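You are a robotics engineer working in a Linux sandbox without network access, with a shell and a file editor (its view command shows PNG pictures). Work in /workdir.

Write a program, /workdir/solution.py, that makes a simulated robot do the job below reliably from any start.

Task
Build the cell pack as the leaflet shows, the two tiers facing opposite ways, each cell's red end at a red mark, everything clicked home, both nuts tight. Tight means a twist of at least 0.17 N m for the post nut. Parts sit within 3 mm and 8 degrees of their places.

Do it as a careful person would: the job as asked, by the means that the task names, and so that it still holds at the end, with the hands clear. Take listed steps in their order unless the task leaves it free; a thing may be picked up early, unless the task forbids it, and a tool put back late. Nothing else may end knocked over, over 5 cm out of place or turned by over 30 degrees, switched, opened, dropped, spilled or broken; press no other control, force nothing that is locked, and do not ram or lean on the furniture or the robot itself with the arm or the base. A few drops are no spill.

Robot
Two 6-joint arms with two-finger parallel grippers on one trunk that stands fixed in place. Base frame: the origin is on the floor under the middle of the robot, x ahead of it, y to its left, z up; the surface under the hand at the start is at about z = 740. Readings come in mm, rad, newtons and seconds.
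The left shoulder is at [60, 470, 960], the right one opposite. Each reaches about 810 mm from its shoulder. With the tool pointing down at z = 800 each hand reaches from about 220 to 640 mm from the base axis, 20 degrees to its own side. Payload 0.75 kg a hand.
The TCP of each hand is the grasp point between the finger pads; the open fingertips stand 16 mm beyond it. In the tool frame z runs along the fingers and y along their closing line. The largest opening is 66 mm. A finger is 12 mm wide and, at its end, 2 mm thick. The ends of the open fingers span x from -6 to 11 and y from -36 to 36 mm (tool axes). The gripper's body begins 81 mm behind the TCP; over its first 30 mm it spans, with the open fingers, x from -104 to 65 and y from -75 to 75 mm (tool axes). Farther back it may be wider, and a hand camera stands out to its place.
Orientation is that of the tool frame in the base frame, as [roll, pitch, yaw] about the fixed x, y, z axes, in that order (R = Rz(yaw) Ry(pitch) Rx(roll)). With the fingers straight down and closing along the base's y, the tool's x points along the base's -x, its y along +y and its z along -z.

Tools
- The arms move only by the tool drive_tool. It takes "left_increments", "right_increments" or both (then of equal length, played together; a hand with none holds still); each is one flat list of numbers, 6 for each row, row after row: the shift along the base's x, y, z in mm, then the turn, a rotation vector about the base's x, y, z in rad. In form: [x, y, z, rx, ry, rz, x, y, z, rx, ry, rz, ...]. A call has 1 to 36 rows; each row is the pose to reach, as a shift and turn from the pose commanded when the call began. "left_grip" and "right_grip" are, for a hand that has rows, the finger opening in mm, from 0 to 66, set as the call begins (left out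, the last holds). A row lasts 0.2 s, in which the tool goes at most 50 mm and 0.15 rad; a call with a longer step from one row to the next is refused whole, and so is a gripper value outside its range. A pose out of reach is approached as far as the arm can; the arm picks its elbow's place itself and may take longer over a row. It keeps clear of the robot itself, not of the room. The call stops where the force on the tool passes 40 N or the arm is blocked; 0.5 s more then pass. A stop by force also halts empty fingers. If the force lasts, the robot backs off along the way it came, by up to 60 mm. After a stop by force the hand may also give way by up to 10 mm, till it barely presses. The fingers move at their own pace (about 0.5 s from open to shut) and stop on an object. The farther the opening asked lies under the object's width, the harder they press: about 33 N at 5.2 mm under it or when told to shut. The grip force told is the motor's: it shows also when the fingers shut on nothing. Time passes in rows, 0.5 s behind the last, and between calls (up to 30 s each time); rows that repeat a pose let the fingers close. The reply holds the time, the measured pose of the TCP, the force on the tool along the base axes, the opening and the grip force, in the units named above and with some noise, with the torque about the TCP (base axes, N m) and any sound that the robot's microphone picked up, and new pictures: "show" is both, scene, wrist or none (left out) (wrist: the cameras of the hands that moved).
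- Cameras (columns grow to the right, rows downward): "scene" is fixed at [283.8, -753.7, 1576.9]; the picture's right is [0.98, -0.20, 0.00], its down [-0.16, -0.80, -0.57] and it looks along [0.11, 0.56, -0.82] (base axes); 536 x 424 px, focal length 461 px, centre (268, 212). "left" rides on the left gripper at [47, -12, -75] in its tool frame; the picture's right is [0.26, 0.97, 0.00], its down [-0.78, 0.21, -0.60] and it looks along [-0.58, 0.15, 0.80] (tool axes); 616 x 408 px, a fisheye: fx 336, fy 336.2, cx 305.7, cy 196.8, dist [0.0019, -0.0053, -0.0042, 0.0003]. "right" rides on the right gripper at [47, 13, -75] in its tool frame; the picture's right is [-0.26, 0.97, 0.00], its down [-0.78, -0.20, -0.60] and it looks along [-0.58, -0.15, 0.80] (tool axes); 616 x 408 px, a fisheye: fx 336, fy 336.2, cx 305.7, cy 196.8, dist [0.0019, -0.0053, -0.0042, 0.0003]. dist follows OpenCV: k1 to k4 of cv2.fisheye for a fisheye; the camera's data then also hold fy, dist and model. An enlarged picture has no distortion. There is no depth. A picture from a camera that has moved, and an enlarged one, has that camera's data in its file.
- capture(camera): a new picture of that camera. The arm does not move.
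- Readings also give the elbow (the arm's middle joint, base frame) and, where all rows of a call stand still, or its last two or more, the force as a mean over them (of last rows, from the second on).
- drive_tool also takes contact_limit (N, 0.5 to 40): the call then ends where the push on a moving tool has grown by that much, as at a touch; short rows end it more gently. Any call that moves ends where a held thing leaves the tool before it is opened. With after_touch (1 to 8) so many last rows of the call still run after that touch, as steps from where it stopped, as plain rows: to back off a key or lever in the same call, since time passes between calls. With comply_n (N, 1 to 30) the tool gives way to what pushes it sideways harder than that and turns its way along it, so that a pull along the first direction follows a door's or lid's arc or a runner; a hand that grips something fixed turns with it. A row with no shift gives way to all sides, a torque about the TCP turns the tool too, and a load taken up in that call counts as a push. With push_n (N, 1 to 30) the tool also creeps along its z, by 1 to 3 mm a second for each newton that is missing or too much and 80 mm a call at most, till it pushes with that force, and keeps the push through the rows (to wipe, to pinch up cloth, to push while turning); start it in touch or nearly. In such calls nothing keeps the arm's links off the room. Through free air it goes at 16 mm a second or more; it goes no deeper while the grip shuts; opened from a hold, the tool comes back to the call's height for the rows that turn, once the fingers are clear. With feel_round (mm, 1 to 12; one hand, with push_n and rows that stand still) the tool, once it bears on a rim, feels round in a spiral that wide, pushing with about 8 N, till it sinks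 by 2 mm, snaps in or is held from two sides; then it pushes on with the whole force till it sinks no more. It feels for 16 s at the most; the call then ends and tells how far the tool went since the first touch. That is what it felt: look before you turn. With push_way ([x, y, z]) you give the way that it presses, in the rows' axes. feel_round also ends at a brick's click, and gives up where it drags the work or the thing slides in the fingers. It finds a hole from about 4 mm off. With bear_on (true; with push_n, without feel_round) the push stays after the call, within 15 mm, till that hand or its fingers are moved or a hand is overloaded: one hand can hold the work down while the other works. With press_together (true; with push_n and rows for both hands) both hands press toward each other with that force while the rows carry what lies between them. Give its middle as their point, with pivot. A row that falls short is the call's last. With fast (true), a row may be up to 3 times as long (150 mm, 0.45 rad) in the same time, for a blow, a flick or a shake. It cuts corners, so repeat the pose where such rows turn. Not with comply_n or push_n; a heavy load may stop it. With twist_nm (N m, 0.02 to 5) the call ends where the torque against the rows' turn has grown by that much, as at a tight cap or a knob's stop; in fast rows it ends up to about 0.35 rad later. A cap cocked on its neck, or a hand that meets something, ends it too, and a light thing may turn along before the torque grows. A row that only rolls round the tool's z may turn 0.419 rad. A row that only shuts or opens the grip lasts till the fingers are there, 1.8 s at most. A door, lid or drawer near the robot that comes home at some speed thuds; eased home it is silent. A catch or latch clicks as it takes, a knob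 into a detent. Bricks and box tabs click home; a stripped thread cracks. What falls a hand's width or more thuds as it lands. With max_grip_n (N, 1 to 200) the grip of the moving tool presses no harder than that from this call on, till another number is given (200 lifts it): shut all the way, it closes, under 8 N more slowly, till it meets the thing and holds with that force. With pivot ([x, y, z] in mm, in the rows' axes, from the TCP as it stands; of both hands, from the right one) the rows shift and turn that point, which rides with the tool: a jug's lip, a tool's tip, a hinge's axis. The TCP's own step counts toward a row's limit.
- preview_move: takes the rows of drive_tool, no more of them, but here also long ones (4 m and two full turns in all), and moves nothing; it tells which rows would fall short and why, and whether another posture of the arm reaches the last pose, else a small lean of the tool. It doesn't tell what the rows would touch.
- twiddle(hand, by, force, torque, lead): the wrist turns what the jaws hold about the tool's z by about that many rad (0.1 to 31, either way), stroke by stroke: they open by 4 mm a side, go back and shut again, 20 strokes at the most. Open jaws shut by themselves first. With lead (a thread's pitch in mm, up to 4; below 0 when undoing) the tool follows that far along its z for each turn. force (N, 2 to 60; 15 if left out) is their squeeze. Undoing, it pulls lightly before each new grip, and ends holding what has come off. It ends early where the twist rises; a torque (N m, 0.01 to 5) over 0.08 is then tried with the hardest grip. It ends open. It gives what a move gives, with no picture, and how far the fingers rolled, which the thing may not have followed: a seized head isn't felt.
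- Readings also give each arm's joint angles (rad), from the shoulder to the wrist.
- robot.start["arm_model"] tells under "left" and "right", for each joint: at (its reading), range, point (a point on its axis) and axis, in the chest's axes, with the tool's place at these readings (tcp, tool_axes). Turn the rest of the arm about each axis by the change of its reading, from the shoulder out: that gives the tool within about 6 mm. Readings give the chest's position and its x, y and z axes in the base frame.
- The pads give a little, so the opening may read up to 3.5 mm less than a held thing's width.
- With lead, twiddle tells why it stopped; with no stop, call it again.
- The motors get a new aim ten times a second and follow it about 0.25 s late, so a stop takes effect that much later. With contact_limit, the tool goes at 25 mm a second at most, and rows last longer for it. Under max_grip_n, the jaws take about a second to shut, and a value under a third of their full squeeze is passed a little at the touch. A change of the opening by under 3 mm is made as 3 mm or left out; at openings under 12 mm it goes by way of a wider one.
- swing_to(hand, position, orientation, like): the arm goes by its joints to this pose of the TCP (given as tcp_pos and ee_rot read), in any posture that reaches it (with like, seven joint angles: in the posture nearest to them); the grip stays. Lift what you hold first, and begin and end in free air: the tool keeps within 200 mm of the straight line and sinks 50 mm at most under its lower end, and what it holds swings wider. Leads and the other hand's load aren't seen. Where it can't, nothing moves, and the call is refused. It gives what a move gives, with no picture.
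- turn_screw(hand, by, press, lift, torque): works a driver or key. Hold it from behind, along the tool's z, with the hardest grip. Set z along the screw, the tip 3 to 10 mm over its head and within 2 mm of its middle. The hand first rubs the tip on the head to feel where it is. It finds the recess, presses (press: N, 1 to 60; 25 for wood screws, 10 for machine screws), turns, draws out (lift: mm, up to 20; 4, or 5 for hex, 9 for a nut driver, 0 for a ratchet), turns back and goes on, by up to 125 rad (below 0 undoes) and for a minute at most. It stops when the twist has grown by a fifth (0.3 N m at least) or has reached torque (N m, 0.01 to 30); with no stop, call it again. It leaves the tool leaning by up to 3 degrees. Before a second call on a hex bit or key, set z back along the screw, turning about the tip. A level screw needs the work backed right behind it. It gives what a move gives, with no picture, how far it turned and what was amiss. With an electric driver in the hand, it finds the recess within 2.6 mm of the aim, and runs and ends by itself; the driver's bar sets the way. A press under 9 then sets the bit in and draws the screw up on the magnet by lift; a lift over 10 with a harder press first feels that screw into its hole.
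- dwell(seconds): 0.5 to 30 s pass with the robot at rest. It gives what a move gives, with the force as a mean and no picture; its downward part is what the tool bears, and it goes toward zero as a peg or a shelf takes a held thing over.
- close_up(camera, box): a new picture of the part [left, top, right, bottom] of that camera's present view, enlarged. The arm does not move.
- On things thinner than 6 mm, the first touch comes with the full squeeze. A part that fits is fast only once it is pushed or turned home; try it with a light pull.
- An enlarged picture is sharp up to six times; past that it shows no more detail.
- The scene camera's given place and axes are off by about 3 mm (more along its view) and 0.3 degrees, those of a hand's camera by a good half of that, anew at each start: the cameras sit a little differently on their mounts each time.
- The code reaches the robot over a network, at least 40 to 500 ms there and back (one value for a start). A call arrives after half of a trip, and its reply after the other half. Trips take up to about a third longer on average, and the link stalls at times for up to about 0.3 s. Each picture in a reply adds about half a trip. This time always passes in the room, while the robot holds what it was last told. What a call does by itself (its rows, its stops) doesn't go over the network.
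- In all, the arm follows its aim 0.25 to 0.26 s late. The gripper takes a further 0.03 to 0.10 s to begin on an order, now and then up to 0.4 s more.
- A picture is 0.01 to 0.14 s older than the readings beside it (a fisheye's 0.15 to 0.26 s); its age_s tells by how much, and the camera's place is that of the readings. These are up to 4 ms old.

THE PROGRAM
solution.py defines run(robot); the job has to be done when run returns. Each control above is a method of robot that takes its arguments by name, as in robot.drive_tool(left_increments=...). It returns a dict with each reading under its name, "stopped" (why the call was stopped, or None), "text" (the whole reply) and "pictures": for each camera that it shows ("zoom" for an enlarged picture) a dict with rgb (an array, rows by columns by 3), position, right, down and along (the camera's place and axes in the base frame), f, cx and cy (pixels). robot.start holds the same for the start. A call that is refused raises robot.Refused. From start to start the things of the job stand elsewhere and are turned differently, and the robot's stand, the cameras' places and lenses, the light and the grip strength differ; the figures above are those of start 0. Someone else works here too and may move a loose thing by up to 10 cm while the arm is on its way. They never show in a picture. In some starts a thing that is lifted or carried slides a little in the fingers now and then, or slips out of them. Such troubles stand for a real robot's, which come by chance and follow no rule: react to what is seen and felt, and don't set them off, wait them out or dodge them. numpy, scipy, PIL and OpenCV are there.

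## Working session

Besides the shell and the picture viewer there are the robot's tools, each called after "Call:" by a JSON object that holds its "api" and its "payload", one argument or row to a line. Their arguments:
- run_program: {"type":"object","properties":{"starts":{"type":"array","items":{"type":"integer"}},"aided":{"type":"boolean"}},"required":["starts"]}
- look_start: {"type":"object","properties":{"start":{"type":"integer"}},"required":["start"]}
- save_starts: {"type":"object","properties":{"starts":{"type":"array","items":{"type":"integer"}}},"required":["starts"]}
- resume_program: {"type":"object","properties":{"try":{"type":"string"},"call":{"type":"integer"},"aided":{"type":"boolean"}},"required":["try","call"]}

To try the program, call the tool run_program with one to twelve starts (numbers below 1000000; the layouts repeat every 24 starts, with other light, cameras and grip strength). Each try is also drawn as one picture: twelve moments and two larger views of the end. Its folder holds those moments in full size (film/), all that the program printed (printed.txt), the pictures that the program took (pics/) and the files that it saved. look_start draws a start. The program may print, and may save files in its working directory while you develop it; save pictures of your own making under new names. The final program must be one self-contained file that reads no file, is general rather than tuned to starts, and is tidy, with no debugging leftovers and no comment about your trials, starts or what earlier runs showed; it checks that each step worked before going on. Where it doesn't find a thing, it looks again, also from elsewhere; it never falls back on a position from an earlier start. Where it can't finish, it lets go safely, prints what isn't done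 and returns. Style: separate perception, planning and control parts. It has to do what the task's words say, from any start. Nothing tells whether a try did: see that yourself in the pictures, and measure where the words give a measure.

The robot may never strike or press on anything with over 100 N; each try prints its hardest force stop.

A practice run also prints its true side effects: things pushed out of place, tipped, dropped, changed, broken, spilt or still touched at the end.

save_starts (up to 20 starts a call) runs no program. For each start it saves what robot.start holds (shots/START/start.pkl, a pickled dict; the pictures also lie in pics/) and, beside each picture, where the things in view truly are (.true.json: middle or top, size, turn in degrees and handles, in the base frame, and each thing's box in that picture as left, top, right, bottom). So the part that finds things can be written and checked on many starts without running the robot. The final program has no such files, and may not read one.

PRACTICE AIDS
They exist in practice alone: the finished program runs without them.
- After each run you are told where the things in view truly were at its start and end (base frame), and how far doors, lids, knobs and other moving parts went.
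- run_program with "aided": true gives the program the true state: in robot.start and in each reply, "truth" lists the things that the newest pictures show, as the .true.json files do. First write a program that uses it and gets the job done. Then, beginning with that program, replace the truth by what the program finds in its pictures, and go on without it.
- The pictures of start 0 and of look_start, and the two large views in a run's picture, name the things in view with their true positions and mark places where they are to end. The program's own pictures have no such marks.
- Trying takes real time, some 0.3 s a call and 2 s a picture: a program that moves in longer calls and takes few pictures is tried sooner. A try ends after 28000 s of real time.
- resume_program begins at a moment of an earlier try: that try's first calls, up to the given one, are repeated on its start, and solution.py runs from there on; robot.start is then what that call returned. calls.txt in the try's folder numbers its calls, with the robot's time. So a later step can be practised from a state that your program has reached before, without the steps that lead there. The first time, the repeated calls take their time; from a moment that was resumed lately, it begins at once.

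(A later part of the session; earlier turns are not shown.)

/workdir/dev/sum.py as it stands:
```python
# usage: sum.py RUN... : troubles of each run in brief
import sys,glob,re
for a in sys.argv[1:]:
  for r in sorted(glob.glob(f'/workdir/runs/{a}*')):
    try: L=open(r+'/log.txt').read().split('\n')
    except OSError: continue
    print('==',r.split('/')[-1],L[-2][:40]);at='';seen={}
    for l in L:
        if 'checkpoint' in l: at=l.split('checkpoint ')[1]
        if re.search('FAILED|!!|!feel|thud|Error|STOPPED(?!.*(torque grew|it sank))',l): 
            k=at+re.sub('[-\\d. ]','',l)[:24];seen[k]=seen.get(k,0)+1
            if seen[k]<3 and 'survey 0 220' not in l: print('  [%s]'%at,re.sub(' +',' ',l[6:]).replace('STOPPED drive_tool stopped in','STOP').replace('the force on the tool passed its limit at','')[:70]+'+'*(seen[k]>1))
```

```bash
cd /workdir; cat src/j_job.py; cat src/b_parts.py
```

```text
# =====================================================================================
# The job
# =====================================================================================

FRONT_STRIP, WHOLE_DEPTH = 220, 380


class Job:
    """Builds the pack step by step, in the leaflet's order."""

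    def __init__(self, robot):
        self.worker = Worker(robot)
        self.world, self.arms = self.worker.world, self.worker.arms

    def take(self, choose):
        """Get hold of the part and by the plan that `choose` gives, choosing anew if a close look spoils the plan. Returns the hand."""
        for _ in range(5):
            thing, plan = choose()
            if (plan is None or thing.eluded) and thing.kind not in LARGE and self.worker.shove(thing):
                continue
            if plan is None:
                self.worker.clarify(thing)
                continue
            if plan.seat and thing.kind in LARGE:
                self.worker.rehearse(plan)
            tool = self.worker.approach(thing, plan)
            if tool is not None:
                hand = self.worker.hands[plan.arm.side]
                self.worker.grasp(hand, thing, plan, tool)
                return hand
        raise Failed(f'no hand can get at the {thing.kind.name}')

    @staticmethod
    def persist(step, mend, tries):
        """Do a step, and after a trouble `mend` things and do it again. Returns whether it got done."""
        for attempt in range(tries):
            try:
                if attempt:
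                    mend()
                step()
                return True
            except (Failed, np.linalg.LinAlgError) as trouble:
                print(f'Trouble: {trouble}.')
        return False

    def free_hands(self):
        """Raise the hand that is at work and empty it: what it still holds goes to a free place."""
        for hand in self.worker.hands.values():
            if hand in self.worker.parked:
                continue
            hand.anchor()
            if hand.held and hand.held.kind is not BASE:
                self.worker.put_away(hand)
                continue
            if hand.held:
                hand.let_go()
            if hand.gap > hand.opening + 3:
                hand.grip(min(hand.gap + 12, WIDEST))
            self.worker.lift(hand, HOVER)

    def recover(self):
        """After a trouble: empty the hands, and find the pack and whatever has fallen."""
        self.free_hands()
        if self.world.the(MAT):
            self.worker.review_pack()
        for hand in self.worker.hands.values():
            while hand.lost:
                self.worker.look_for(hand.lost.pop())
                self.world.seat_fallen()

    def search(self, depth, wanted=None):
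        """Look over the table for the loose parts, the clear cover too if that is missing."""
        pictures = self.worker.survey(depth, wanted)
        if pictures and not self.world.the(COVER):
            self.worker.find_cover(pictures, apply(self.world.the(MAT).place, (TABLE_SPAN[0][0] + depth / 2, 0, 0)), (depth / 2, 520))

    def look_around(self):
        self.world.things = []
        self.worker.calibrate()
        self.search(FRONT_STRIP)
        if not self.world.complete():
            self.search(WHOLE_DEPTH)
        self.world.unseen = []

    def move_aside(self, thing, reserved):
        def choose():
            if thing not in self.world.things:
                raise Failed(f'the {thing.kind.name} is not where it was')
            picks = pick_stances(self.arms, self.world.relief([thing]), thing)
            rests = thing.kind.rests[:1] if thing.kind is NUT else thing.kind.rests
            return thing, plan_removal(picks, self.world.relief([thing], reserved), thing, rests, thing.middle)

        hand = self.take(choose)
        self.worker.lift(hand, 20)
        self.worker.set_down(hand)

    def draw_base_near(self):
        """Slide the base to where the hands can work on it from above."""
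        base = self.world.the(BASE)
        for _ in range(10):
            goal, in_way = plan_workplace(self.arms, self.world)
            if goal is None:
                raise Failed('there is no room to work on the base')
            if in_way:
                self.move_aside(min(in_way, key=lambda thing: thing.kind is HOLDER), [([swept_by_base(base.place, goal, 20)], np.eye(4))])
            elif np.linalg.norm(goal[:2, 3] - base.place[:2, 3]) < 10:
                return
            else:
                relief = self.world.relief([base])
                plan = cheapest(Transfer(pick, Stances(pick.arm, relief, BASE, goal, Stances.PUTTING, 1.0))
                                for pick in pick_stances(self.arms, relief, base))
                if plan is None:
                    raise Failed('no hand can get at the base')
                hand, tool = self.worker.hands[plan.arm.side], self.worker.approach(base, plan)
                if tool is not None and not plan_workplace(self.arms, self.world)[1]:
                    self.worker.grasp(hand, base, plan, tool)
                    self.worker.slide(hand, goal)
        raise Failed('the base does not get to its workplace')

    def find_loose(self, kind):
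        """The loose parts of a kind; if none is known, the whole table is looked over for one."""
        if not self.world.loose(kind):
            self.search(WHOLE_DEPTH, kind)
        if not self.world.loose(kind):
            raise Failed(f'no {kind.name} is to be seen')
        return self.world.loose(kind)

    def choose_part(self, seat):
        """A loose part for a seat, and its transfer: into the seat if one can be had, or else to a stopover."""
        things, options = self.find_loose(seat.kind), []
        things = [thing for thing in things if self.world.on_pack(thing)] or things
        puts = seat_stances(self.arms, self.world.relief(things), seat, self.world.the(BASE).place)
        for thing in sorted(things, key=lambda thing: (thing.failures, -thing.middle[1] * np.sign(seat.home[1, 3]))):
            picks = pick_stances(self.arms, self.world.relief([thing]), thing)
            plan = cheapest(Transfer(pick, put) for pick, put in zip(picks, puts))
            options.append((plan.cost + thing.failures if plan else np.inf, thing, picks, plan))
            if options[-1][0] < GOOD_ENOUGH:
                break
        _, thing, _, plan = min(options, key=lambda option: option[0])
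        if plan:
            plan.seat = seat
            return thing, plan
        for _, thing, picks, _ in options:
            relief = self.world.relief([thing])
            plan = plan_stopover(picks, puts, relief, seat.kind, True) or plan_stopover(picks, puts, relief, seat.kind, False)
            if plan:
                break
        return thing, plan

    def fetch(self, seat):
        """Take up a part so that it can go into its seat. Returns the hand."""
        for _ in range(6):
            hand = self.take(lambda: self.choose_part(seat))
            self.worker.lift(hand, 20)
            if hand.plan.seat:
                return hand
            self.worker.set_down(hand)
        raise Failed(f'the {seat.name} cannot be brought to its place')

    def fill(self, seat):
        if not self.world.seated_in(seat):
            self.worker.insert(self.fetch(seat))
        thing = self.world.seated_in(seat)
        hand = self.worker.working_hand(thing.middle)
        self.worker.engage(hand)
        self.worker.secure(hand, thing)
        if self.world.used_up(seat.kind):
            for phantom in self.world.loose(seat.kind):
                self.world.things.remove(phantom)

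    def withdraw(self):
        self.free_hands()
        for hand in self.worker.hands.values():
            self.worker.park(hand)

    def run(self):
        to_do = list(LEAFLET)
        if self.persist(self.look_around, self.recover, 3) and self.persist(self.draw_base_near, self.recover, 6):
            while to_do and self.persist(lambda: self.fill(to_do[0]), self.recover, 6):
                to_do.pop(0)
        print('Not done: ' + ', '.join(seat.name for seat in to_do) if to_do else 'The pack is built.')
        if not self.persist(self.withdraw, self.free_hands, 4):
            print('Not done: taking the hands away')


def run(robot):
    Job(robot).run()


# =====================================================================================
# The parts. The pack's frame has its origin under the middle between the posts, x away
# from the robot, y along the posts' line and z up.
# =====================================================================================

WHITE, RED, YELLOW, GREEN = (230, 230, 230), (210, 40, 40), (230, 190, 30), (40, 160, 70)
TEAL, BRASS, STEEL, SLATE = (30, 160, 170), (190, 140, 30), (170, 170, 170), (75, 78, 92)
DARK, BLACK, GROUND, FINGER = (45, 45, 50), (15, 15, 15), (150, 150, 150), (1, 2, 3)
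MAT_BLUE, WOOD, SMOKE = (145, 155, 180), (215, 200, 160), (105, 120, 145)
IS_RED, IS_GOLD, IS_GREEN, IS_TEAL = range(4)
TINT_OF = {RED: IS_RED, YELLOW: IS_GOLD, BRASS: IS_GOLD, GREEN: IS_GREEN, TEAL: IS_TEAL}

MAT_Z, TABLE_Z, RISER = 750.0, 740.0, 8.0
ROW_PITCH, MAT_SPAN, TABLE_SPAN = 270.0, ((-206.5, 118.5), (-399.5, 399.5)), ((-272, 400), (-750, 750))
BAYS = (-73.5, -46.5, -19.5, 19.5, 46.5, 73.5)
PLATE, TIER, BAY_FLOOR = 7.2, 22.7, 2.9
PLATE_SPAN = (-55.6, 49.6), (-117.6, 117.6)
POST_Y, POST_TOP = 99.0, 65.0
CELL_RADIUS, CELL_LENGTH = 9.15, 65.0
DECK_TOP, BLOCK_TOP, SOCKET_TOP = 5.0, 18.9, 16.0
SOCKET_AT, SLOT_Y = (-28.0, -56.0), 19.0
NUT_TOP, BLADE, NOSE = 17.0, 11.5, 9.1
FUSE_SIZE, PLUG_SIZE, COVER_SIZE = (8.9, 28.8, 21.3), (9.9, 16.8, 19.8), (20.0, 80.0, 40.2)


def mark(xs, ys, z, colour):
    return box(xs, ys, (z, z + 0.05), colour)


def tray_shape(z):
    """One tier of bays with its red marks at +x."""
    top, floor = z + TIER, z + BAY_FLOOR
    solids = [box((-44, 44), (-87, 87), (z, floor), WHITE), box((-34, 34), (-4.9, 4.9), (z, top - 0.3), WHITE)]
    for side in (-1, 1):
        wall = ((44, z), (44, top), (34.8, top), (32.9, top - 3.1), (32.9, z))
        solids.append(Solid([(side * x, y, h) for x, h in wall for y in (-87, 87)], WHITE))
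        solids.append(box((-16, 16), (side * 87, side * 111), (z, top), WHITE))
    divider = ((9.6, z), (9.6, z + 11.9), (11.6, z + 14.5), (13.5, z + 14.5), (13.5, z))
    for y in BAYS:
        solids += [Solid([(x, y + side * d, h) for d, h in divider for x in (-32.9, 32.9)], WHITE) for side in (-1, 1)]
        solids += [mark((35.5, 43.4), around(y, 22), top, RED), box((44, 44.05), around(y, 22), (z + 7.6, z + 20.8), RED),
                   mark(around(20, 15), around(y, 4), floor, RED), mark(around(20, 4), around(y, 15), floor, RED)]
    return solids


def deck_shape():
    solids = [box((-44, 44), (-110.5, 110.5), (0, DECK_TOP), SLATE), box((-8, 8), (-38, 38), (DECK_TOP, BLOCK_TOP), DARK),
              mark((-24, -15), (-31, -7), DECK_TOP, GREEN), mark((-24, -15), (7, 31), DECK_TOP, YELLOW),
              box((16.1, 40), (-70, 70), (DECK_TOP, 6.4), GREEN),
              box(around(SOCKET_AT[0], 12.1), around(SOCKET_AT[1], 19.1), (DECK_TOP, SOCKET_TOP), YELLOW)]
    solids += [box(around(27.5, 10.8), around(y, 9.9), (6.4, 8.5), DARK) for y in (-55, -40, -10, 25, 40, 55)]
    for side in (-1, 1):
        solids.append(rod((0, side * 98.7, 0), 2, 4.1, (DECK_TOP, DECK_TOP + 0.05), BLACK))
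        solids.append(mark(around(0, 5.7), around(side * SLOT_Y, 27.7), BLOCK_TOP, BLACK))
    return solids


def base_shape():
    posts = [rod((0, side * POST_Y, 0), 2, 2.85, (PLATE, POST_TOP), STEEL, 12) for side in (-1, 1)]
    return tray_shape(PLATE) + posts + [box(*PLATE_SPAN, (0, PLATE - 0.3), DARK), box((-55.3, -45.7), (42.4, 69.8), (PLATE - 0.3, 18.6), YELLOW)]


def holder_shape():
    return tray_shape(0) + [rod((0, side * POST_Y, 0), 2, 3.9, (TIER, TIER + 0.05), BLACK) for side in (-1, 1)]


def pegs(length, height):
    return [box(around(x, length), around(side * (166 + 19 * k), 2.8), (0, height), DARK)
            for x in (-125.2, -173.5) for side in (-1, 1) for k in range(12)]


def mat_shape():
    """The mat with its pegs and stands, and the table under it."""
    solids = [box(*MAT_SPAN, (TABLE_Z - MAT_Z, 0), MAT_BLUE), box(*TABLE_SPAN, (-40, TABLE_Z - MAT_Z), WOOD)]
    solids += pegs(7.8, 3.7)
    stands = ((-15.5, 12.5, 19.5, 10), (42, 9.6, 32.5, 13), (100.5, 9.6, 32.5, 13))
    return solids + [box(around(-173, thick), around(y, wide), (0, high), DARK) for y, thick, wide, high in stands]


def with_tints(solids, wanted):
    return [solid for solid in solids if TINT_OF.get(solid.colour) in wanted]


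def block(size, colour, bevel=0.0):
    return box(around(0, size[0]), around(0, size[1]), (0, size[2]), colour, bevel)


def fuse_shape(colour):
    return [block(FUSE_SIZE, colour, 0.5)] + [box((-0.5, 0.5), (side * 4.5, side * 12.5), (-BLADE, 0), STEEL) for side in (-1, 1)]


def cover_shape():
    points = block(np.add(COVER_SIZE, (0, 0, 1)), SMOKE, 1.0).points - EZ
    return [Solid(points[points[:, 2] > -0.5], SMOKE)]


class Grip:
    """A place to hold a part by. The fingers come down the frame's z, close along its y and reach `depths` below it.

    The point `centre` of the pads (along the tool's x) goes to one of the `spots` on the frame's x. A poor hold has a `flaw`.
    """

    def __init__(self, frame, width, depths, spots=(0,), centre=3.6, flaw=0.0):
        self.frame, self.width, self.depths, self.spots, self.centre, self.flaw = frame, width, depths, spots, centre, flaw


def block_grips(size, axes=(0, 1, 2), prongs=0.0):
    """Grips on a block from each of its sides, closing along some of its axes; those along z take in the prongs under it."""
    size, grips = np.array(size), []
    for up in np.vstack([np.eye(3), -np.eye(3)]):
        for across in (np.eye(3)[axis] for axis in axes if not up[axis]):
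            along, extra = np.cross(across, up), prongs * across[2]
            height, length = np.abs(up) @ size, np.abs(along) @ size
            depth, spots = min(height / 2 - 0.7, 6.0), np.linspace(-1, 1, 3 if length < 30 else 5) * (length / 2 - 7)
            frame = pose(EZ * (size[2] - extra) / 2 + up * max(height / 2 - 9, 0), np.stack([along, across, up], 1))
            grips.append(Grip(frame, across @ size + extra, (depth, depth - 3), spots, flaw=3.0 * (extra > 0)))
    return grips


class Kind:
    """A sort of part: its shape, its grips, its first solids' tints, the turns in which it rests and those that leave it the same."""

    def __init__(self, name, shape, grips=(), tints=(), rests=((0, 0, 0),), twins=((0, 0, 0),), squeeze=200.0, convincing=0.7):
        self.name, self.shape, self.grips, self.tints, self.squeeze, self.convincing = name, shape, grips, tints, squeeze, convincing
        self.skin = skin(shape, 4.0) if grips else None
        self.cores = [solid.middle + 0.7 * (skin([solid], solid.radius / 4) - solid.middle) for solid in shape[:len(tints)]]
        self.twins = np.array([spin(turn) for turn in twins])
        self.rests = [self.resting(spin(turn)) for turn in rests]
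        self.overturned = pose(EZ * shape[0].points[:, 2].max(), rot(UPSIDE_DOWN))

    def resting(self, turned):
        """The pose in which the part, so turned, lies centred on the level z = 0."""
        points = apply(turned, np.vstack([solid.points for solid in self.shape]))
        middle = (points.min(0) + points.max(0)) / 2
        return shift(-middle[0], -middle[1], -points[:, 2].min()) @ turned


QUARTER = np.pi / 2
UPRIGHT, ON_FACE, ON_END, UPSIDE_DOWN = (0, 0, 0), (0, QUARTER, 0), (QUARTER, 0, 0), (0, np.pi, 0)
EITHER_WAY = ((0, 0, 0), (0, 0, np.pi))

MAT = Kind('mat', mat_shape())
BASE = Kind('base', base_shape(), [Grip(shift(z=PLATE + TIER - 3.8), 9.8, (3.3,), (-12, -6, 0, 6, 12))])
HOLDER = Kind('upper holder', holder_shape(), [Grip(flat(x, y, TIER - 9, QUARTER), 11.0, (7.0, 3.0), (-1.5, 0, 1.5))
                                             for x in (-38.5, 38.5) for y in BAYS[2:4]])
DECK = Kind('fuse deck', deck_shape(), [Grip(flat(0, 0, BLOCK_TOP - 7, QUARTER), 16.0, (5.0,), (-8, 0, 8))])
CELL = Kind('cell', [rod((0, 0, 0), 0, CELL_RADIUS, (-31.75, 16.75), TEAL), rod((0, 0, 0), 0, CELL_RADIUS, (16.75, 31.75), RED)],
            [Grip(np.eye(4), 2 * CELL_RADIUS, (4.0,), (-16, -8, 0, 8, 16))], (IS_TEAL, IS_RED),
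            twins=[EX * angle * DEG for angle in (0, -5, 5, -10, 10, -20, 20, -32, 32)])
NUT = Kind('nut', [rod((0, 0, 0), 2, 11.15, (8, NUT_TOP), BRASS), rod((0, 0, 0), 2, 6.8, (0, 8), BRASS),
                   rod((0, 0, 0), 2, 3.28, (NUT_TOP, NUT_TOP + 0.05), BLACK)],
           [Grip(shift(z=12.5), 22.5, (9.0,), centre=2.0), Grip(pose(EZ * 12.5, rot(ON_FACE)), 22.5, (7.0,)),
            Grip(pose(EZ * 12.5, rot(UPSIDE_DOWN)), 22.5, (3.3,))], (IS_GOLD,), (UPRIGHT, (0, 70 * DEG, 0), ON_FACE, UPSIDE_DOWN),
           [EZ * angle * DEG for angle in range(0, 360, 10)], convincing=0.45)
YELLOW_FUSE, GREEN_FUSE = (Kind(name, fuse_shape(colour), block_grips(FUSE_SIZE, prongs=BLADE), (tint,), (ON_FACE, ON_END), EITHER_WAY)
                           for name, colour, tint in (('yellow fuse', YELLOW, IS_GOLD), ('green fuse', GREEN, IS_GREEN)))
PLUG = Kind('plug', [block(PLUG_SIZE, RED, 0.9), box(around(0, 5.6), around(0, 12.85), (-NOSE, 0), YELLOW, 0.2)],
            block_grips(PLUG_SIZE, prongs=NOSE), (IS_RED, IS_GOLD), (ON_FACE, ON_END), EITHER_WAY)
COVER = Kind('cover', cover_shape(), block_grips(COVER_SIZE, (0, 2)), (), (ON_FACE, UPRIGHT, UPSIDE_DOWN, ON_END), EITHER_WAY, 15.0, 0.6)

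LARGE, FUSES = (BASE, HOLDER, DECK), (YELLOW_FUSE, GREEN_FUSE)
STOCK = {CELL: 12, NUT: 2, YELLOW_FUSE: 1, GREEN_FUSE: 1, PLUG: 1, COVER: 1}

# Room to leave for the leaflet behind the mat, the cloth beside it and the pegs on it.
SURROUNDINGS = [box((135, 400), (-235, 235), (-10, 350), WHITE), box((-40, 400), (-800, -425), (-10, 60), DARK)] + pegs(12, 6.5)
# The robot's own stand, which it keeps its hands clear of.
STAND_SHAPE = [box((100, 180), (-600, 600), (700, 850), DARK), box((100, 158), (-600, 600), (700, 950), DARK)]
# A part that stops this far above its seat's mouth is held up by something else.
BLOCKED = 9.0


class Seat:
    """A part's `home` in the pack, with heights above that: at `entry` its `guides` meet the pack, `bite` lower they are surely
    in, and at `give` it comes to rest, let go from `drop` higher. It is pressed with `forces` while held, and after that on its `top`.
    """

    def __init__(self, name, kind, home, guides, entry, top, forces=(), bite=3.0, give=0.0, drop=0.0):
        self.name, self.kind, self.home, self.guides = name, kind, home, np.array(guides, float)
        self.entry, self.top, self.forces, self.bite, self.give, self.drop = entry, top, forces, bite, give, drop
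        self.clicks = kind not in (HOLDER, DECK, NUT)
        self.shape = moved(kind.shape, home)

    def admits(self, offsets):
        """Whether a part is in, with its guides so far off their homes. A nut is once it is down and centred on its post."""
        aside, heights = np.linalg.norm(offsets[:, :2], axis=1).max(), offsets[:, 2]
        if self.kind is NUT:
            return 2 < heights[0] and (heights[0] < self.entry + 0.3 if aside < 1.4 else aside < 2.2 and heights[0] < self.entry - 1)
        if self.kind is CELL:
            return aside < 10 and heights.min() > -6 and heights.mean() < self.entry - self.bite
        return aside < 5 and heights.min() > -6 and heights.max() < self.entry - self.bite

    def overturned(self, heights):
        """Whether a part that has stopped at these heights without a click is upside down: a cover then lands on the fuses,
        and a fuse on the block, without meeting its contacts.
        """
        return heights.min() > self.entry + BLOCKED if self.kind is COVER else self.kind in FUSES and heights.max() < 2.8


def cell_seats(tier, z, yaw):
    return [Seat(f'{tier} cell {k + 1}', CELL, flat(0, BAYS[k], z + BAY_FLOOR + CELL_RADIUS, yaw), [(-32, 0, 0), (32, 0, 0)],
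                 20.0, 8.2, bite=2.0, give=10.5, drop=2.5) for k in (5, 4, 0, 1, 2, 3)]


HOLDER_Z, DECK_Z = PLATE + TIER, PLATE + 2 * TIER
HOLES, RISING = [(0, -POST_Y, 0), (0, POST_Y, 0)], (6, 11, 16, 21)
HOLDER_SEAT = Seat('upper holder', HOLDER, flat(0, 0, HOLDER_Z, np.pi), HOLES, POST_TOP - HOLDER_Z, TIER, (6,))
DECK_SEAT = Seat('fuse deck', DECK, shift(z=DECK_Z), HOLES, POST_TOP - DECK_Z, BLOCK_TOP, (6,))
NUT_SEATS = [Seat(f'{side} nut', NUT, shift(0, y, DECK_Z + DECK_TOP), [(0, 0, 0)], POST_TOP - DECK_Z - DECK_TOP, NUT_TOP, bite=0.8)
             for side, y in (('left', POST_Y), ('right', -POST_Y))]
FUSE_SEATS = [Seat(kind.name, kind, shift(0, y, DECK_Z + BLOCK_TOP), [(0, -8, -BLADE), (0, 8, -BLADE)], BLADE, FUSE_SIZE[2], RISING)
              for kind, y in ((YELLOW_FUSE, SLOT_Y), (GREEN_FUSE, -SLOT_Y))]
COVER_SEAT = Seat('cover', COVER, shift(z=DECK_Z + DECK_TOP), [(0, -38, 0), (0, 38, 0)], BLOCK_TOP - DECK_TOP, COVER_SIZE[2], bite=6.0)
PLUG_SEAT = Seat('plug', PLUG, shift(*SOCKET_AT, DECK_Z + SOCKET_TOP), [(0, -5, -NOSE), (0, 5, -NOSE)], NOSE, PLUG_SIZE[2], RISING)
LEAFLET = [*cell_seats('lower', PLATE, 0), HOLDER_SEAT, *cell_seats('upper', HOLDER_Z, np.pi), DECK_SEAT, *NUT_SEATS, *FUSE_SEATS, COVER_SEAT, PLUG_SEAT]
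```

```bash
cd /workdir; cat dev/hooks.py dev/x6.py dev/tr.py dev/vv.py; python3 dev/sum.py 051 | head -80
```

```text
import pickle,time,traceback,sys
np.set_printoptions(precision=2,suppress=True,linewidth=200)
OUT=open('log.txt','w',buffering=1);PICS=[];DEV={'calls':0,'t':0}
def log(*a): print('%5.0f c%d'%(DEV['t'],DEV['calls']),*[('%.2f'%x if isinstance(x,(float,np.floating)) else x) for x in a],file=OUT)
def hook(owner,name):
    def deco(f):
        old=getattr(owner,name);setattr(owner,name,lambda *a,**k:f(old,*a,**k))
    return deco
def six(a,b): return between(a,b)*[1,1,1,57.3,57.3,57.3]
@hook(Link,'call')
def _(old,self,tool,**k):
    self.reply['stopped']=None;r=old(self,tool,**k);DEV['calls']+=1;DEV['t']=r['t']
    if r['stopped']: log('STOPPED',tool,r['stopped'][:110])
    return r
@hook(Hand,'picture')
def _(old,self):
    c=DEV['calls'];p=keep(old,self)
    if DEV['calls']>c+1: log('  unsteady',DEV['calls']-c)
    return p
@hook(Hand,'close_up')
def _(old,*a): return keep(old,*a)
def keep(old,self,*a,**k):
    p=old(self,*a,**k);p.number=DEV['calls']
    d={k:v for k,v in p.__dict__.items() if k not in('screens','_channels','arm','rgb')};d.update(png=cv2.imencode('.png',p.rgb)[1],side=self.side,errors=self.arm.errors.copy(),given=self.arm.given_mount.copy())
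    if 'W' in DEV: d['world']=[(t.kind.name,t.place.copy(),t.seat and t.seat.name) for t in DEV['W'].world.things]
    PICS.append(d);return p
@hook(Finder,'sight')
def _(old,self,picture,thing,*a,**k):
    b=thing.place;r=old(self,picture,thing,*a,**k);f=DEV.get('fit')
    log('sight',picture.arm.side[0],thing.kind.name,'FAIL' if r is None else '%.2f %d innov %s'%(f.share,f.count,six(b,f.place)));return r
@hook(Finder,'fit_level')
def _(old,*a,**k): DEV['fit']=old(*a,**k);return DEV['fit']
def dump(w):
    pickle.dump(dict(trace=TRACE,pics=PICS,arms={s:(h.arm.errors,h.arm.given_mount) for s,h in w.hands.items()},world=[(t.kind.name,t.place,t.seat and t.seat.name) for t in w.world.things]),open('dev.pkl','wb'))

import base64,zlib
KINDS={k.name:k for k in (MAT,BASE,HOLDER,DECK,CELL,NUT,YELLOW_FUSE,GREEN_FUSE,PLUG,COVER)}
SEATS={s.name:s for s in LEAFLET}
def desc(t): return '%s(%.0f %.0f %.0f y%.0f e%.0f)'%(t.kind.name[:4],*t.middle,heading(t.place[:,0 if t.kind in(CELL,NUT,BASE,HOLDER,DECK,MAT) else 1])/DEG,t.evidence)
CKS={}
def checkpoint(job,name):
    w=job.worker;T=w.world.things
    d=dict(calls=DEV['calls'],reply={k:np.array(v).tolist() for k,v in w.link.reply.items() if k not in('pictures','truth','arm_model','text')},parked=[h.side for h in w.parked],
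      things=[(t.kind.name,{**t.__dict__,'kind':None,'seat':t.seat and t.seat.name,'landmark':None}) for t in T],
      hands={s:dict({k:v for k,v in h.__dict__.items() if k not in('link','arm','lens','held','plan','lost')},held=h.held and T.index(h.held),arm=(h.arm.given_mount,h.arm.errors),lens={**h.lens.__dict__,'rgb':None}) for s,h in w.hands.items()})
    CKS[name]=d;pickle.dump(CKS,open('ck.pkl','wb'));log('== checkpoint',name)
def restore(robot):
    d=pickle.loads(base64.b64decode(RESUME));w=Worker.__new__(Worker);w.link=Link(robot);w.link.reply={**d['reply'],**w.link.reply};w.world=World();w.world.unseen=[];w.hands={}
    for n,t in d['things']: x=w.world.add(KINDS[n],None);x.__dict__.update(t,kind=KINDS[n],seat=t['seat'] and SEATS[t['seat']])
    for s,v in d['hands'].items():
        h=w.hands[s]=Hand.__new__(Hand);h.__dict__.update(v,plan=None,lost=[],link=w.link,arm=Arm(s,v['arm'][0]),lens=Picture.__new__(Picture),held=v['held'] and w.world.things[v['held']]);h.arm.errors=v['arm'][1];h.lens.__dict__.update(v['lens'])
    w.arms=[h.arm for h in w.hands.values()];w.finder=Finder(w.world,w.arms);w.parked={w.hands[s] for s in d['parked']};DEV['calls']=d['calls']
    j=Job.__new__(Job);j.worker,j.world,j.arms=w,w.world,[h.arm for h in w.hands.values()];w.sweeps=0;return j
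def tilt(t): return np.arccos(np.clip(-t[2,2],-1,1))/DEG
@hook(Link,'call')
def _(old,self,tool,**k):
    r=old(self,tool,**k);x=[l for l in r.get('text','').split('\n') if l and not l.startswith(('t:','left','right','chest','stops so','stopped in'))]
    if x and tool!='close_up' and 'show' not in k: log('  text',x)
    return r
@hook(Worker,'approach')
def _(old,self,thing,plan):
    b=thing.place;log('approach',plan.arm.side[0],desc(thing),'cost',plan.cost,'tilts %.0f %.0f'%(tilt(b@plan.pick_twin@plan.grasp),tilt(plan.goal@plan.put_twin@plan.grasp)),'w',plan.width,plan.opening,'to',plan.seat.name if plan.seat else plan.goal[:3,3])
    r=old(self,thing,plan);log('  seen',six(b,thing.place),'ok' if r is not None else 'REPLAN');return r
@hook(Worker,'grasp')
def _(old,self,hand,thing,plan,tool):
    try: old(self,hand,thing,plan,tool)
    finally: log('  grasp miss',six(tool,hand.tool),'gap',hand.gap,hand.read('grip_force'))
@hook(Finder,'fit_held')
def _(old,self,p,thing,*a):
    f=old(self,p,thing,*a);R=np.kron(np.eye(2),p.tool[:3,:3].T);log('  held',f.share,f.count,R@six(thing.place,f.place));return f
@hook(Finder,'track_pack')
def _(old,self,p,*a):
    b=self.world.the(BASE).place;r=old(self,p,*a);n=self.world.the(BASE).place;log('  pack',r,six(b,n),n[:3,3]);return r
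@hook(Hand,'align')
def _(old,self,goal,pts,*a):
    c=DEV['calls'];b=self.miss(self.on_arc(goal,pts),pts)[0];r=old(self,goal,pts,*a);log('  align %.2f -> %.2f in %d, above %.1f'%(b,r,DEV['calls']-c,self.miss(goal,pts)[1]));return r
@hook(Hand,'sink')
def _(old,self,depth,pts):
    b=self.tool;r=old(self,depth,pts);log('  sink',depth,apply(self.tool,pts).mean(0)-apply(b,pts).mean(0),'F',self.read('force'));return r
@hook(Hand,'press')
def _(old,self,goal,pt,forces):
    b=self.tool;c=DEV['calls'];old(self,goal,pt,forces);log('  press',forces[min(DEV['calls']-c-2,len(forces)-1)],apply(self.tool,pt)-apply(goal,pt),'from',apply(b,pt)-apply(goal,pt),'tilt%.0f'%tilt(goal),TRACE[-2][4][:3].round())
@hook(Worker,'release')
def _(old,self,hand,*a):
    t=hand.held;old(self,hand,*a);log('  released',desc(t),'in pack',six(np.eye(4),inv(self.world.the(BASE).place)@t.place),'gap',hand.gap)
def truth(w,*names):
    T=w.link.reply.get('truth',[]);b=[t for t in T if t['name']=='pack base']
    return ['%s %s y%s t%s z%s'%(t['name'][-6:],t['centre'][:2],t['yaw'],t['tilt'],t['foot_top_z']) for t in T if 'cell' not in t['name'][-6:] and (not b or np.linalg.norm(np.subtract(t['centre'],b[0]['centre']))<115)]
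@hook(Finder,'open_side')
def _(old,*a): r=old(*a);log('  open side',r);return r
@hook(Finder,'measure')
def _(old,self,p,t): f=old(self,p,t);log('  measure',t.kind.name,f.share,f.count,six(t.place,f.place));return f
def weigh(hand):
    q0=hand.q;band=STICKING+LOADED_FRICTION*hand.arm.loads(q0);b=q0+DROOP*hand.arm.loads(q0);out=[]
    for s in (1,-1,1,-1):
        amp=(band+0.03)*s*np.array([1,-1,1,1,1,1])
        hand.command(list(np.linspace(hand.aim,b+amp,8)[1:])+[b+amp]*2);q=hand.q
        out.append(hand.aim-q-DROOP*hand.arm.loads(q))
    out=np.array(out);pt=apply(hand.load,hand.held.kind.shape[0].middle) if hand.held else TIP
    log('  weigh',hand.held and hand.held.kind.name,'mid',out.mean(0)*1000,'half',(out[::2].mean(0)-out[1::2].mean(0))*500,'per N',hand.arm.rates(q0,[pt])[0,:,2]/STIFFNESS)
    hand.follow([q0])
TRACE=[]
@hook(Hand,'command')
def _(old,self,*a,**k):
    r=old(self,*a,**k);TRACE.append((DEV['calls'],self.side,self.aim.copy(),self.q,np.r_[self.read('force'),self.read('wrist_torque')],self.held and self.held.kind.name,np.array(a[0])));return r
@hook(Finder,'fit_seated')
def _(old,self,p,t,*a): f,at=old(self,p,t,*a);log('  seated',t.kind.name,f.share,f.count,six(np.eye(4),at));return f,at
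@hook(Worker,'enter')
def _(old,self,hand,seat,offset,feeling):
    r=old(self,hand,seat,offset,feeling);log('  enter',seat.name,offset,r[:,2],'aside %.1f'%np.linalg.norm(r[:,:2],axis=1).max(),'' if seat.admits(r) else '!!');return r
@hook(Worker,'shove')
def _(old,self,t): d=desc(t);r=old(self,t);log('!! shoved',d,r,*[desc(x) for x in self.world.loose(t.kind)][-2:]);return r
_plan_shove=plan_shove
def plan_shove(*a):
    p=_plan_shove(*a)
    if p: log('!! shove',p.arm.side[0],p.step,'gap',p.gap,'tilt%.0f'%tilt(p.tool),apply(p.tool,TIP))
    return p
@hook(Worker,'tighten')
def _(old,*a): r=old(*a);log('  twist',r,'idle',a[-1]);return r
@hook(Failed,'__init__')
def _(old,self,m): old(self,m);log('FAILED',m)
for _n in ('clarify','look_for','relocate'):
    hook(Worker,_n)(lambda old,self,t,n=_n:(log('!!',n,desc(t)),old(self,t))[1])
@hook(Worker,'survey')
def _(old,self,*a): log('!! survey 0',a[0]);r=old(self,*a);log('  surveyed',len(r),len(self.world.things));return r
@hook(Finder,'search_cover')
def _(old,*a): r=old(*a);log('  covers',['%.2f(%.0f %.0f %.0f)'%(s,*apply(p,COVER.shape[0].middle)) for s,p in r[:4]]);return r
@hook(Hand,'let_go')
def _(old,self): log('  let go',self.held.kind.name,self.gap);return old(self)
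@hook(Hand,'feel')
def _(old,self): b=self.tool;old(self);log('  !feel',six(b,self.tool))
SKIP=STOP=None
def run(robot):
    j=restore(robot) if RESUME else Job(robot);w=DEV['W']=j.worker
    steps=[('looked',j.look_around),('near',j.draw_base_near)]+[(s.name,lambda s=s:j.fill(s)) for s in LEAFLET if s.kind is not SKIP]+[('away',j.withdraw)]
    if RESUME: steps=steps[[n for n,f in steps].index(RESUME_AT)+1:]
    try:
        for n,f in steps:
            if not j.persist(f,j.recover,6): j.persist(j.withdraw,j.free_hands,4);raise Failed(n)
            checkpoint(j,n)
            if n==STOP: break
            if n=='looked': log(*[desc(t) for t in w.world.things])
        print('built')
    except Failed as e: print('gave up at',n)
    except Exception: log(traceback.format_exc());print('crash',traceback.format_exc()[-300:])
    finally: dump(w)
exec(open('/workdir/dev/lib.py').read())
run=sorted(glob.glob(f'/workdir/runs/{sys.argv[1]}*'))[0];D=pickle.load(open(run+'/dev.pkl','rb'))
A={}
for s,(e,g) in D['arms'].items(): A[s]=Arm(s,g);A[s].errors=e
a,b=int(sys.argv[2]),int(sys.argv[3])
for c,s,aim,q,F,held,aims in D['trace']:
    if a<=c<=b:
        T=A[s].true_pose(q);print(c,s[0],'tip',apply(T,TIP).round(1),'z',T[:3,2],'y',T[:3,1],'F',F[:3].round(0),held,len(aims))
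        if len(sys.argv)>4: print(np.array([np.r_[apply(A[s].true_pose(x-DROOP*A[s].loads(x)),TIP),A[s].true_pose(x)[:3,2]] for x in aims[:8]]))
# vv.py RUN:n,n RUN:n ... -> v/a.png : the pictures at or just before these calls
exec(open('/workdir/dev/lib.py').read())
ims=[]
for a in sys.argv[1:]:
    run,ns=a.split(':');A,pics,W=loadrun(run,False)
    for n in ns.split(','):
        raw=n.endswith('r');n=int(n.rstrip('r'));p=[p for p in pics if p.number<=n][-1];nx=[q for q in pics if q.number>p.number]
        im=p.rgb.copy() if raw else draw(p,mkworld([t for t in (nx[0].world if nx else p.world) if not t[2] and t[0] not in('base',)]))
        im=cv2.resize(im,(int(im.shape[1]*340/im.shape[0]),340),interpolation=cv2.INTER_AREA);cv2.putText(im,run[9:]+':%d'%p.number,(4,18),0,.6,(255,0,255),2);ims.append(im)
rows=[[]]
for im in ims:
    if sum(i.shape[1] for i in rows[-1])+im.shape[1]>1400: rows.append([])
    rows[-1].append(im)
rows=[np.hstack(r) for r in rows];w=max(r.shape[1] for r in rows)
cv2.imwrite('/workdir/v/a.png',np.vstack([np.pad(r,((0,0),(0,w-r.shape[1]),(0,0))) for r in rows])[...,::-1])
== 051_start100  2010 c1278 == checkpoint away
  [right nut] c986 !feel [ 1.47 -0.3 -3.63 -1.32 -1.05 0.58]
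  [green fuse] c1134 STOP row 3 (right hand):  40 N (the readings are from after the
  [green fuse] c1152 FAILED the cover does not sit in its place
== 051_start102  2611 c1238 FAILED upper cell 4
  [lower cell 2] c325 STOP row 10 (right hand): the held thing left the tool; the comma
  [lower cell 2] c325 FAILED the cell slipped out of the fingers
  [lower cell 2] c333 !! look_for cell(449 -213 784 y-138 e98)
  [upper cell 5] c530 STOP row 11 (right hand): the held thing left the tool; the comma
  [upper cell 5] c530 text ['heard: thud']
  [upper cell 5] c530 FAILED the cell slipped out of the fingers
  [upper cell 5] c538 !! look_for cell(351 -141 791 y-52 e101)
  [upper cell 5] c558 STOP row 4 (right hand): the held thing left the tool; the comman+
  [upper cell 5] c558 FAILED the cell slipped out of the fingers+
  [upper cell 5] c566 !! look_for cell(413 -164 781 y-1 e98)+
  [upper cell 3] c673 !! survey 0 380
  [upper cell 3] c770 FAILED no cell is to be seen
  [upper cell 3] c778 !! survey 0 380+
  [upper cell 3] c864 FAILED no cell is to be seen+
  [upper cell 3] c1238 FAILED upper cell 4
== 051_start103  2284 c1281 == checkpoint away
  [fuse deck] c768 FAILED the pack does not show clearly
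  [yellow fuse] c1096 !! clarify gree(388 -185 755 y-29 e6)
  [yellow fuse] c1096 !! look_for gree(388 -185 755 y-29 e6)
== 051_start107  2243 c1323 == checkpoint away
  [fuse deck] c878 STOP row 1 (left hand): the held thing left the tool; the command
  [fuse deck] c885 STOP row 1 (left hand):  40 N (the readings are from after the +
  [fuse deck] c914 FAILED the pack does not show clearly
  [fuse deck] c920 !! relocate base(510 3 759 y1 e0)
  [right nut] c1121 !feel [ 1.75 0.24 -2.17 0.01 -1.41 -0.08]
  [yellow fuse] c1158 !feel [ 0.68 0.79 -5.18 -2.72 -1.93 1.2 ]
  [yellow fuse] c1184 STOP row 3 (right hand):  40 N (the readings are from after the
  [yellow fuse] c1199 STOP row 3 (right hand):  40 N (the readings are from after the+
  [green fuse] c1252 !feel [ 0.18 -0.86 -11.61 1.3 -0.45 0.62]
  [cover] c1271 !! clarify plug(498 -400 755 y-101 e23)
  [cover] c1271 !! look_for plug(498 -400 755 y-101 e23)
== 051_start109  2623 c1648 == checkpoint away
  [yellow fuse] c1137 STOP row 5 (right hand):  40 N (the readings are from after the
  [yellow fuse] c1154 STOP row 3 (right hand):  41 N (the readings are from after the+
  [yellow fuse] c1177 FAILED the green fuse is not home
  [yellow fuse] c1230 FAILED the green fuse is not home+
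  [green fuse] c1461 enter cover [0. 0.] [38.28 42.93] aside 11.4 !!
  [green fuse] c1487 enter cover [0. 0.] [36.59 40.93] aside 8.7 !!+
  [green fuse] c1501 FAILED the cover was upside down
  [green fuse] c1585 !feel [ -1.24 -3.08 -13.45 1.46 -1.05 0.74]
  [cover] c1632 !feel [-0.79 1.42 -8.1 -2.07 -1.6 -0.53]
== 051_start111  2584 c1239 == checkpoint away
  [lower cell 4] c487 !! clarify uppe(568 253 751 y-179 e0)
  [lower cell 4] c487 !! look_for uppe(568 253 751 y-179 e0)
  [lower cell 4] c487 !! relocate uppe(568 253 751 y-179 e0)
== 051_start116  2133 c1251 == checkpoint away
  [upper cell 3] c648 !! survey 0 380
== 051_start117  2010 c1198 == checkpoint away
  [near] c203 FAILED the fingers did not get hold of the cell
  [green fuse] c1101 !feel [-4.52 4.18 -9.57 -1.18 -1.51 0.13]
  [green fuse] c1116 STOP row 5 (left hand):  40 N (the readings are from after the 
  [green fuse] c1132 STOP row 2 (left hand):  50 N (the readings are from after the +
== 051_start118  2698 c1471 == checkpoint away
  [looked] c216 STOP row 9 (right hand):  40 N (the readings are from after the
  [looked] c218 STOP row 5 (right hand):  40 N (the readings are from after the+
  [left nut] c916 enter right nut [0. 0.] [6.19] aside 2.6 !!
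  [yellow fuse] c1123 STOP row 5 (right hand):  40 N (the readings are from after the
  [yellow fuse] c1139 STOP row 2 (right hand):  52 N (the readings are from after the+
  [yellow fuse] c1163 FAILED the green fuse is not home
  [yellow fuse] c1219 FAILED the green fuse is not home+
  [green fuse] c1386 !feel [ 1.72 0.69 -2.36 2.71 -0.75 1.1 ]
== 051_start119  2175 c1273 == checkpoint away
  [right nut] c1023 !feel [-0.58 0.03 -4.05 1.6 -2.39 -0.18]
  [green fuse] c1113 FAILED the place for the cover is taken
== 051_start96  2434 c1294 FAILED green fuse
  [lower cell 2] c364 FAILED the cell slipped out of the fingers
  [lower cell 2] c365 STOPPED swing_to stopped (right hand): the held thing left the to
  [lower cell 2] c372 !! look_for cell(366 -408 779 y-0 e59)
  [upper cell 6] c539 STOP row 6 (left hand): the held thing left the tool; the command
  [upper cell 6] c539 FAILED the cell slipped out of the fingers
  [upper cell 6] c547 !! look_for cell(464 73 830 y-179 e85)
  [fuse deck] c814 FAILED the pack does not show clearly
  [yellow fuse] c1170 !feel [ 4.48 1.53 -11.74 0.93 -1.18 -0.03]
  [yellow fuse] c1231 FAILED something lies on the place for the green fuse
  [yellow fuse] c1238 FAILED the place for the green fuse is taken
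```

```bash
cd /workdir; grep -n -i "fuse" runs/051_start118/log.txt | cut -c1-220 | head -70
```

```text
1:    9 c5 sight r fuse deck 0.95 311 innov [-32.89 -27.7    1.66   0.08  -0.3   -1.09]
2:   14 c8 sight r fuse deck 0.91 378 innov [-0.3  -1.01  0.59  0.43  0.01  0.23]
3:   20 c11 sight r fuse deck 0.96 327 innov [-0.4  -0.66 -0.35 -0.24 -0.04 -0.17]
4:   28 c14 sight r fuse deck 0.96 324 innov [-0.5  -0.83 -0.22 -0.24 -0.03  0.02]
5:   34 c17 sight r fuse deck 0.89 333 innov [-0.14  0.09 -0.48  0.17 -0.09  0.05]
31:  284 c127 fuse(517 -355 760 y-2 e0) base(524 -84 759 y-2 e0) uppe(532 187 751 y179 e0) mat(480 -83 745 y-2 e0) cell(276 264 749 y44 e53) cell(458 251 759 y-111 e43) cell(383 171 759 y-87 e35) cell(371 96 759 y-1 e32)
300: 1347 c701 approach r fuse(517 -355 760 y-2 e0) cost 0.88 tilts 23 22 w 16.00 28.00 to fuse deck
310: 1394 c731   enter fuse deck [0. 0.] [-0.02  0.57] aside 0.6 
312: 1397 c733   let go fuse deck 15.70
313: 1398 c734   released fuse(484 1 805 y-1 e0) in pack [-0.43 -0.75 52.33 -0.29 -0.03  0.18] gap 27.50
315: 1411 c741   seated fuse deck 0.91 493 [ 0.02 -0.09 -0.02 -0.06  0.1   0.03]
316: 1411 c741 == checkpoint fuse deck
406: 1932 c1031 approach r yell(437 -304 755 y37 e68) cost 2.50 tilts 44 45 w 28.80 40.80 to yellow fuse
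407: 1938 c1035   measure yellow fuse 1.00 228 [-0.08 -0.12  0.08  0.26  0.12 -0.14]
420: 1979 c1060   enter yellow fuse [0. 0.] [5.81 5.78] aside 0.4 
423: 1989 c1065   let go yellow fuse 27.80
425: 1994 c1068 == checkpoint yellow fuse
426: 1994 c1068 approach r gree(381 -101 753 y14 e45) cost 6.06 tilts 42 52 w 28.80 40.80 to green fuse
427: 2001 c1072   measure green fuse 0.99 228 [-0.07 -0.35  0.29  0.09 -0.19 -0.23]
437: 2049 c1103   enter green fuse [0. 0.] [6.8  6.92] aside 1.2 
440: 2060 c1110   let go green fuse 27.80
448: 2099 c1132   seated green fuse 0.99 172 [-0.1  -0.16  4.33  0.75  0.25 -0.26]
456: 2125 c1148   seated green fuse 0.86 139 [ 0.04 -0.21  2.98  1.18 -0.19 -0.23]
463: 2150 c1163   seated green fuse 0.94 158 [ 0.07 -0.35  2.66  3.2  -0.21 -0.45]
464: 2150 c1163 FAILED the green fuse is not home
472: 2189 c1187   seated green fuse 0.95 162 [ 0.09 -0.32  2.44  3.04 -0.23 -0.45]
479: 2216 c1204   seated green fuse 0.93 145 [ 0.1  -0.24  2.07  2.92 -0.21 -0.4 ]
486: 2240 c1219   seated green fuse 0.99 168 [ 0.07 -0.35  2.13  2.88 -0.4  -0.45]
487: 2240 c1219 FAILED the green fuse is not home
496: 2281 c1244   seated green fuse 0.96 152 [ 0.07 -0.31  1.97  2.85 -0.39 -0.41]
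502: 2310 c1262   seated green fuse 0.97 161 [ 0.02 -0.24  1.24  2.51 -0.39 -0.43]
509: 2334 c1277   seated green fuse 0.97 163 [ 0.3   0.04  2.55  2.39 -1.23 -0.23]
510: 2334 c1277 FAILED the green fuse is not home
518: 2373 c1301   seated green fuse 1.00 169 [-0.02 -0.27  1.17  2.42 -0.53 -0.45]
524: 2392 c1311 == checkpoint green fuse
```

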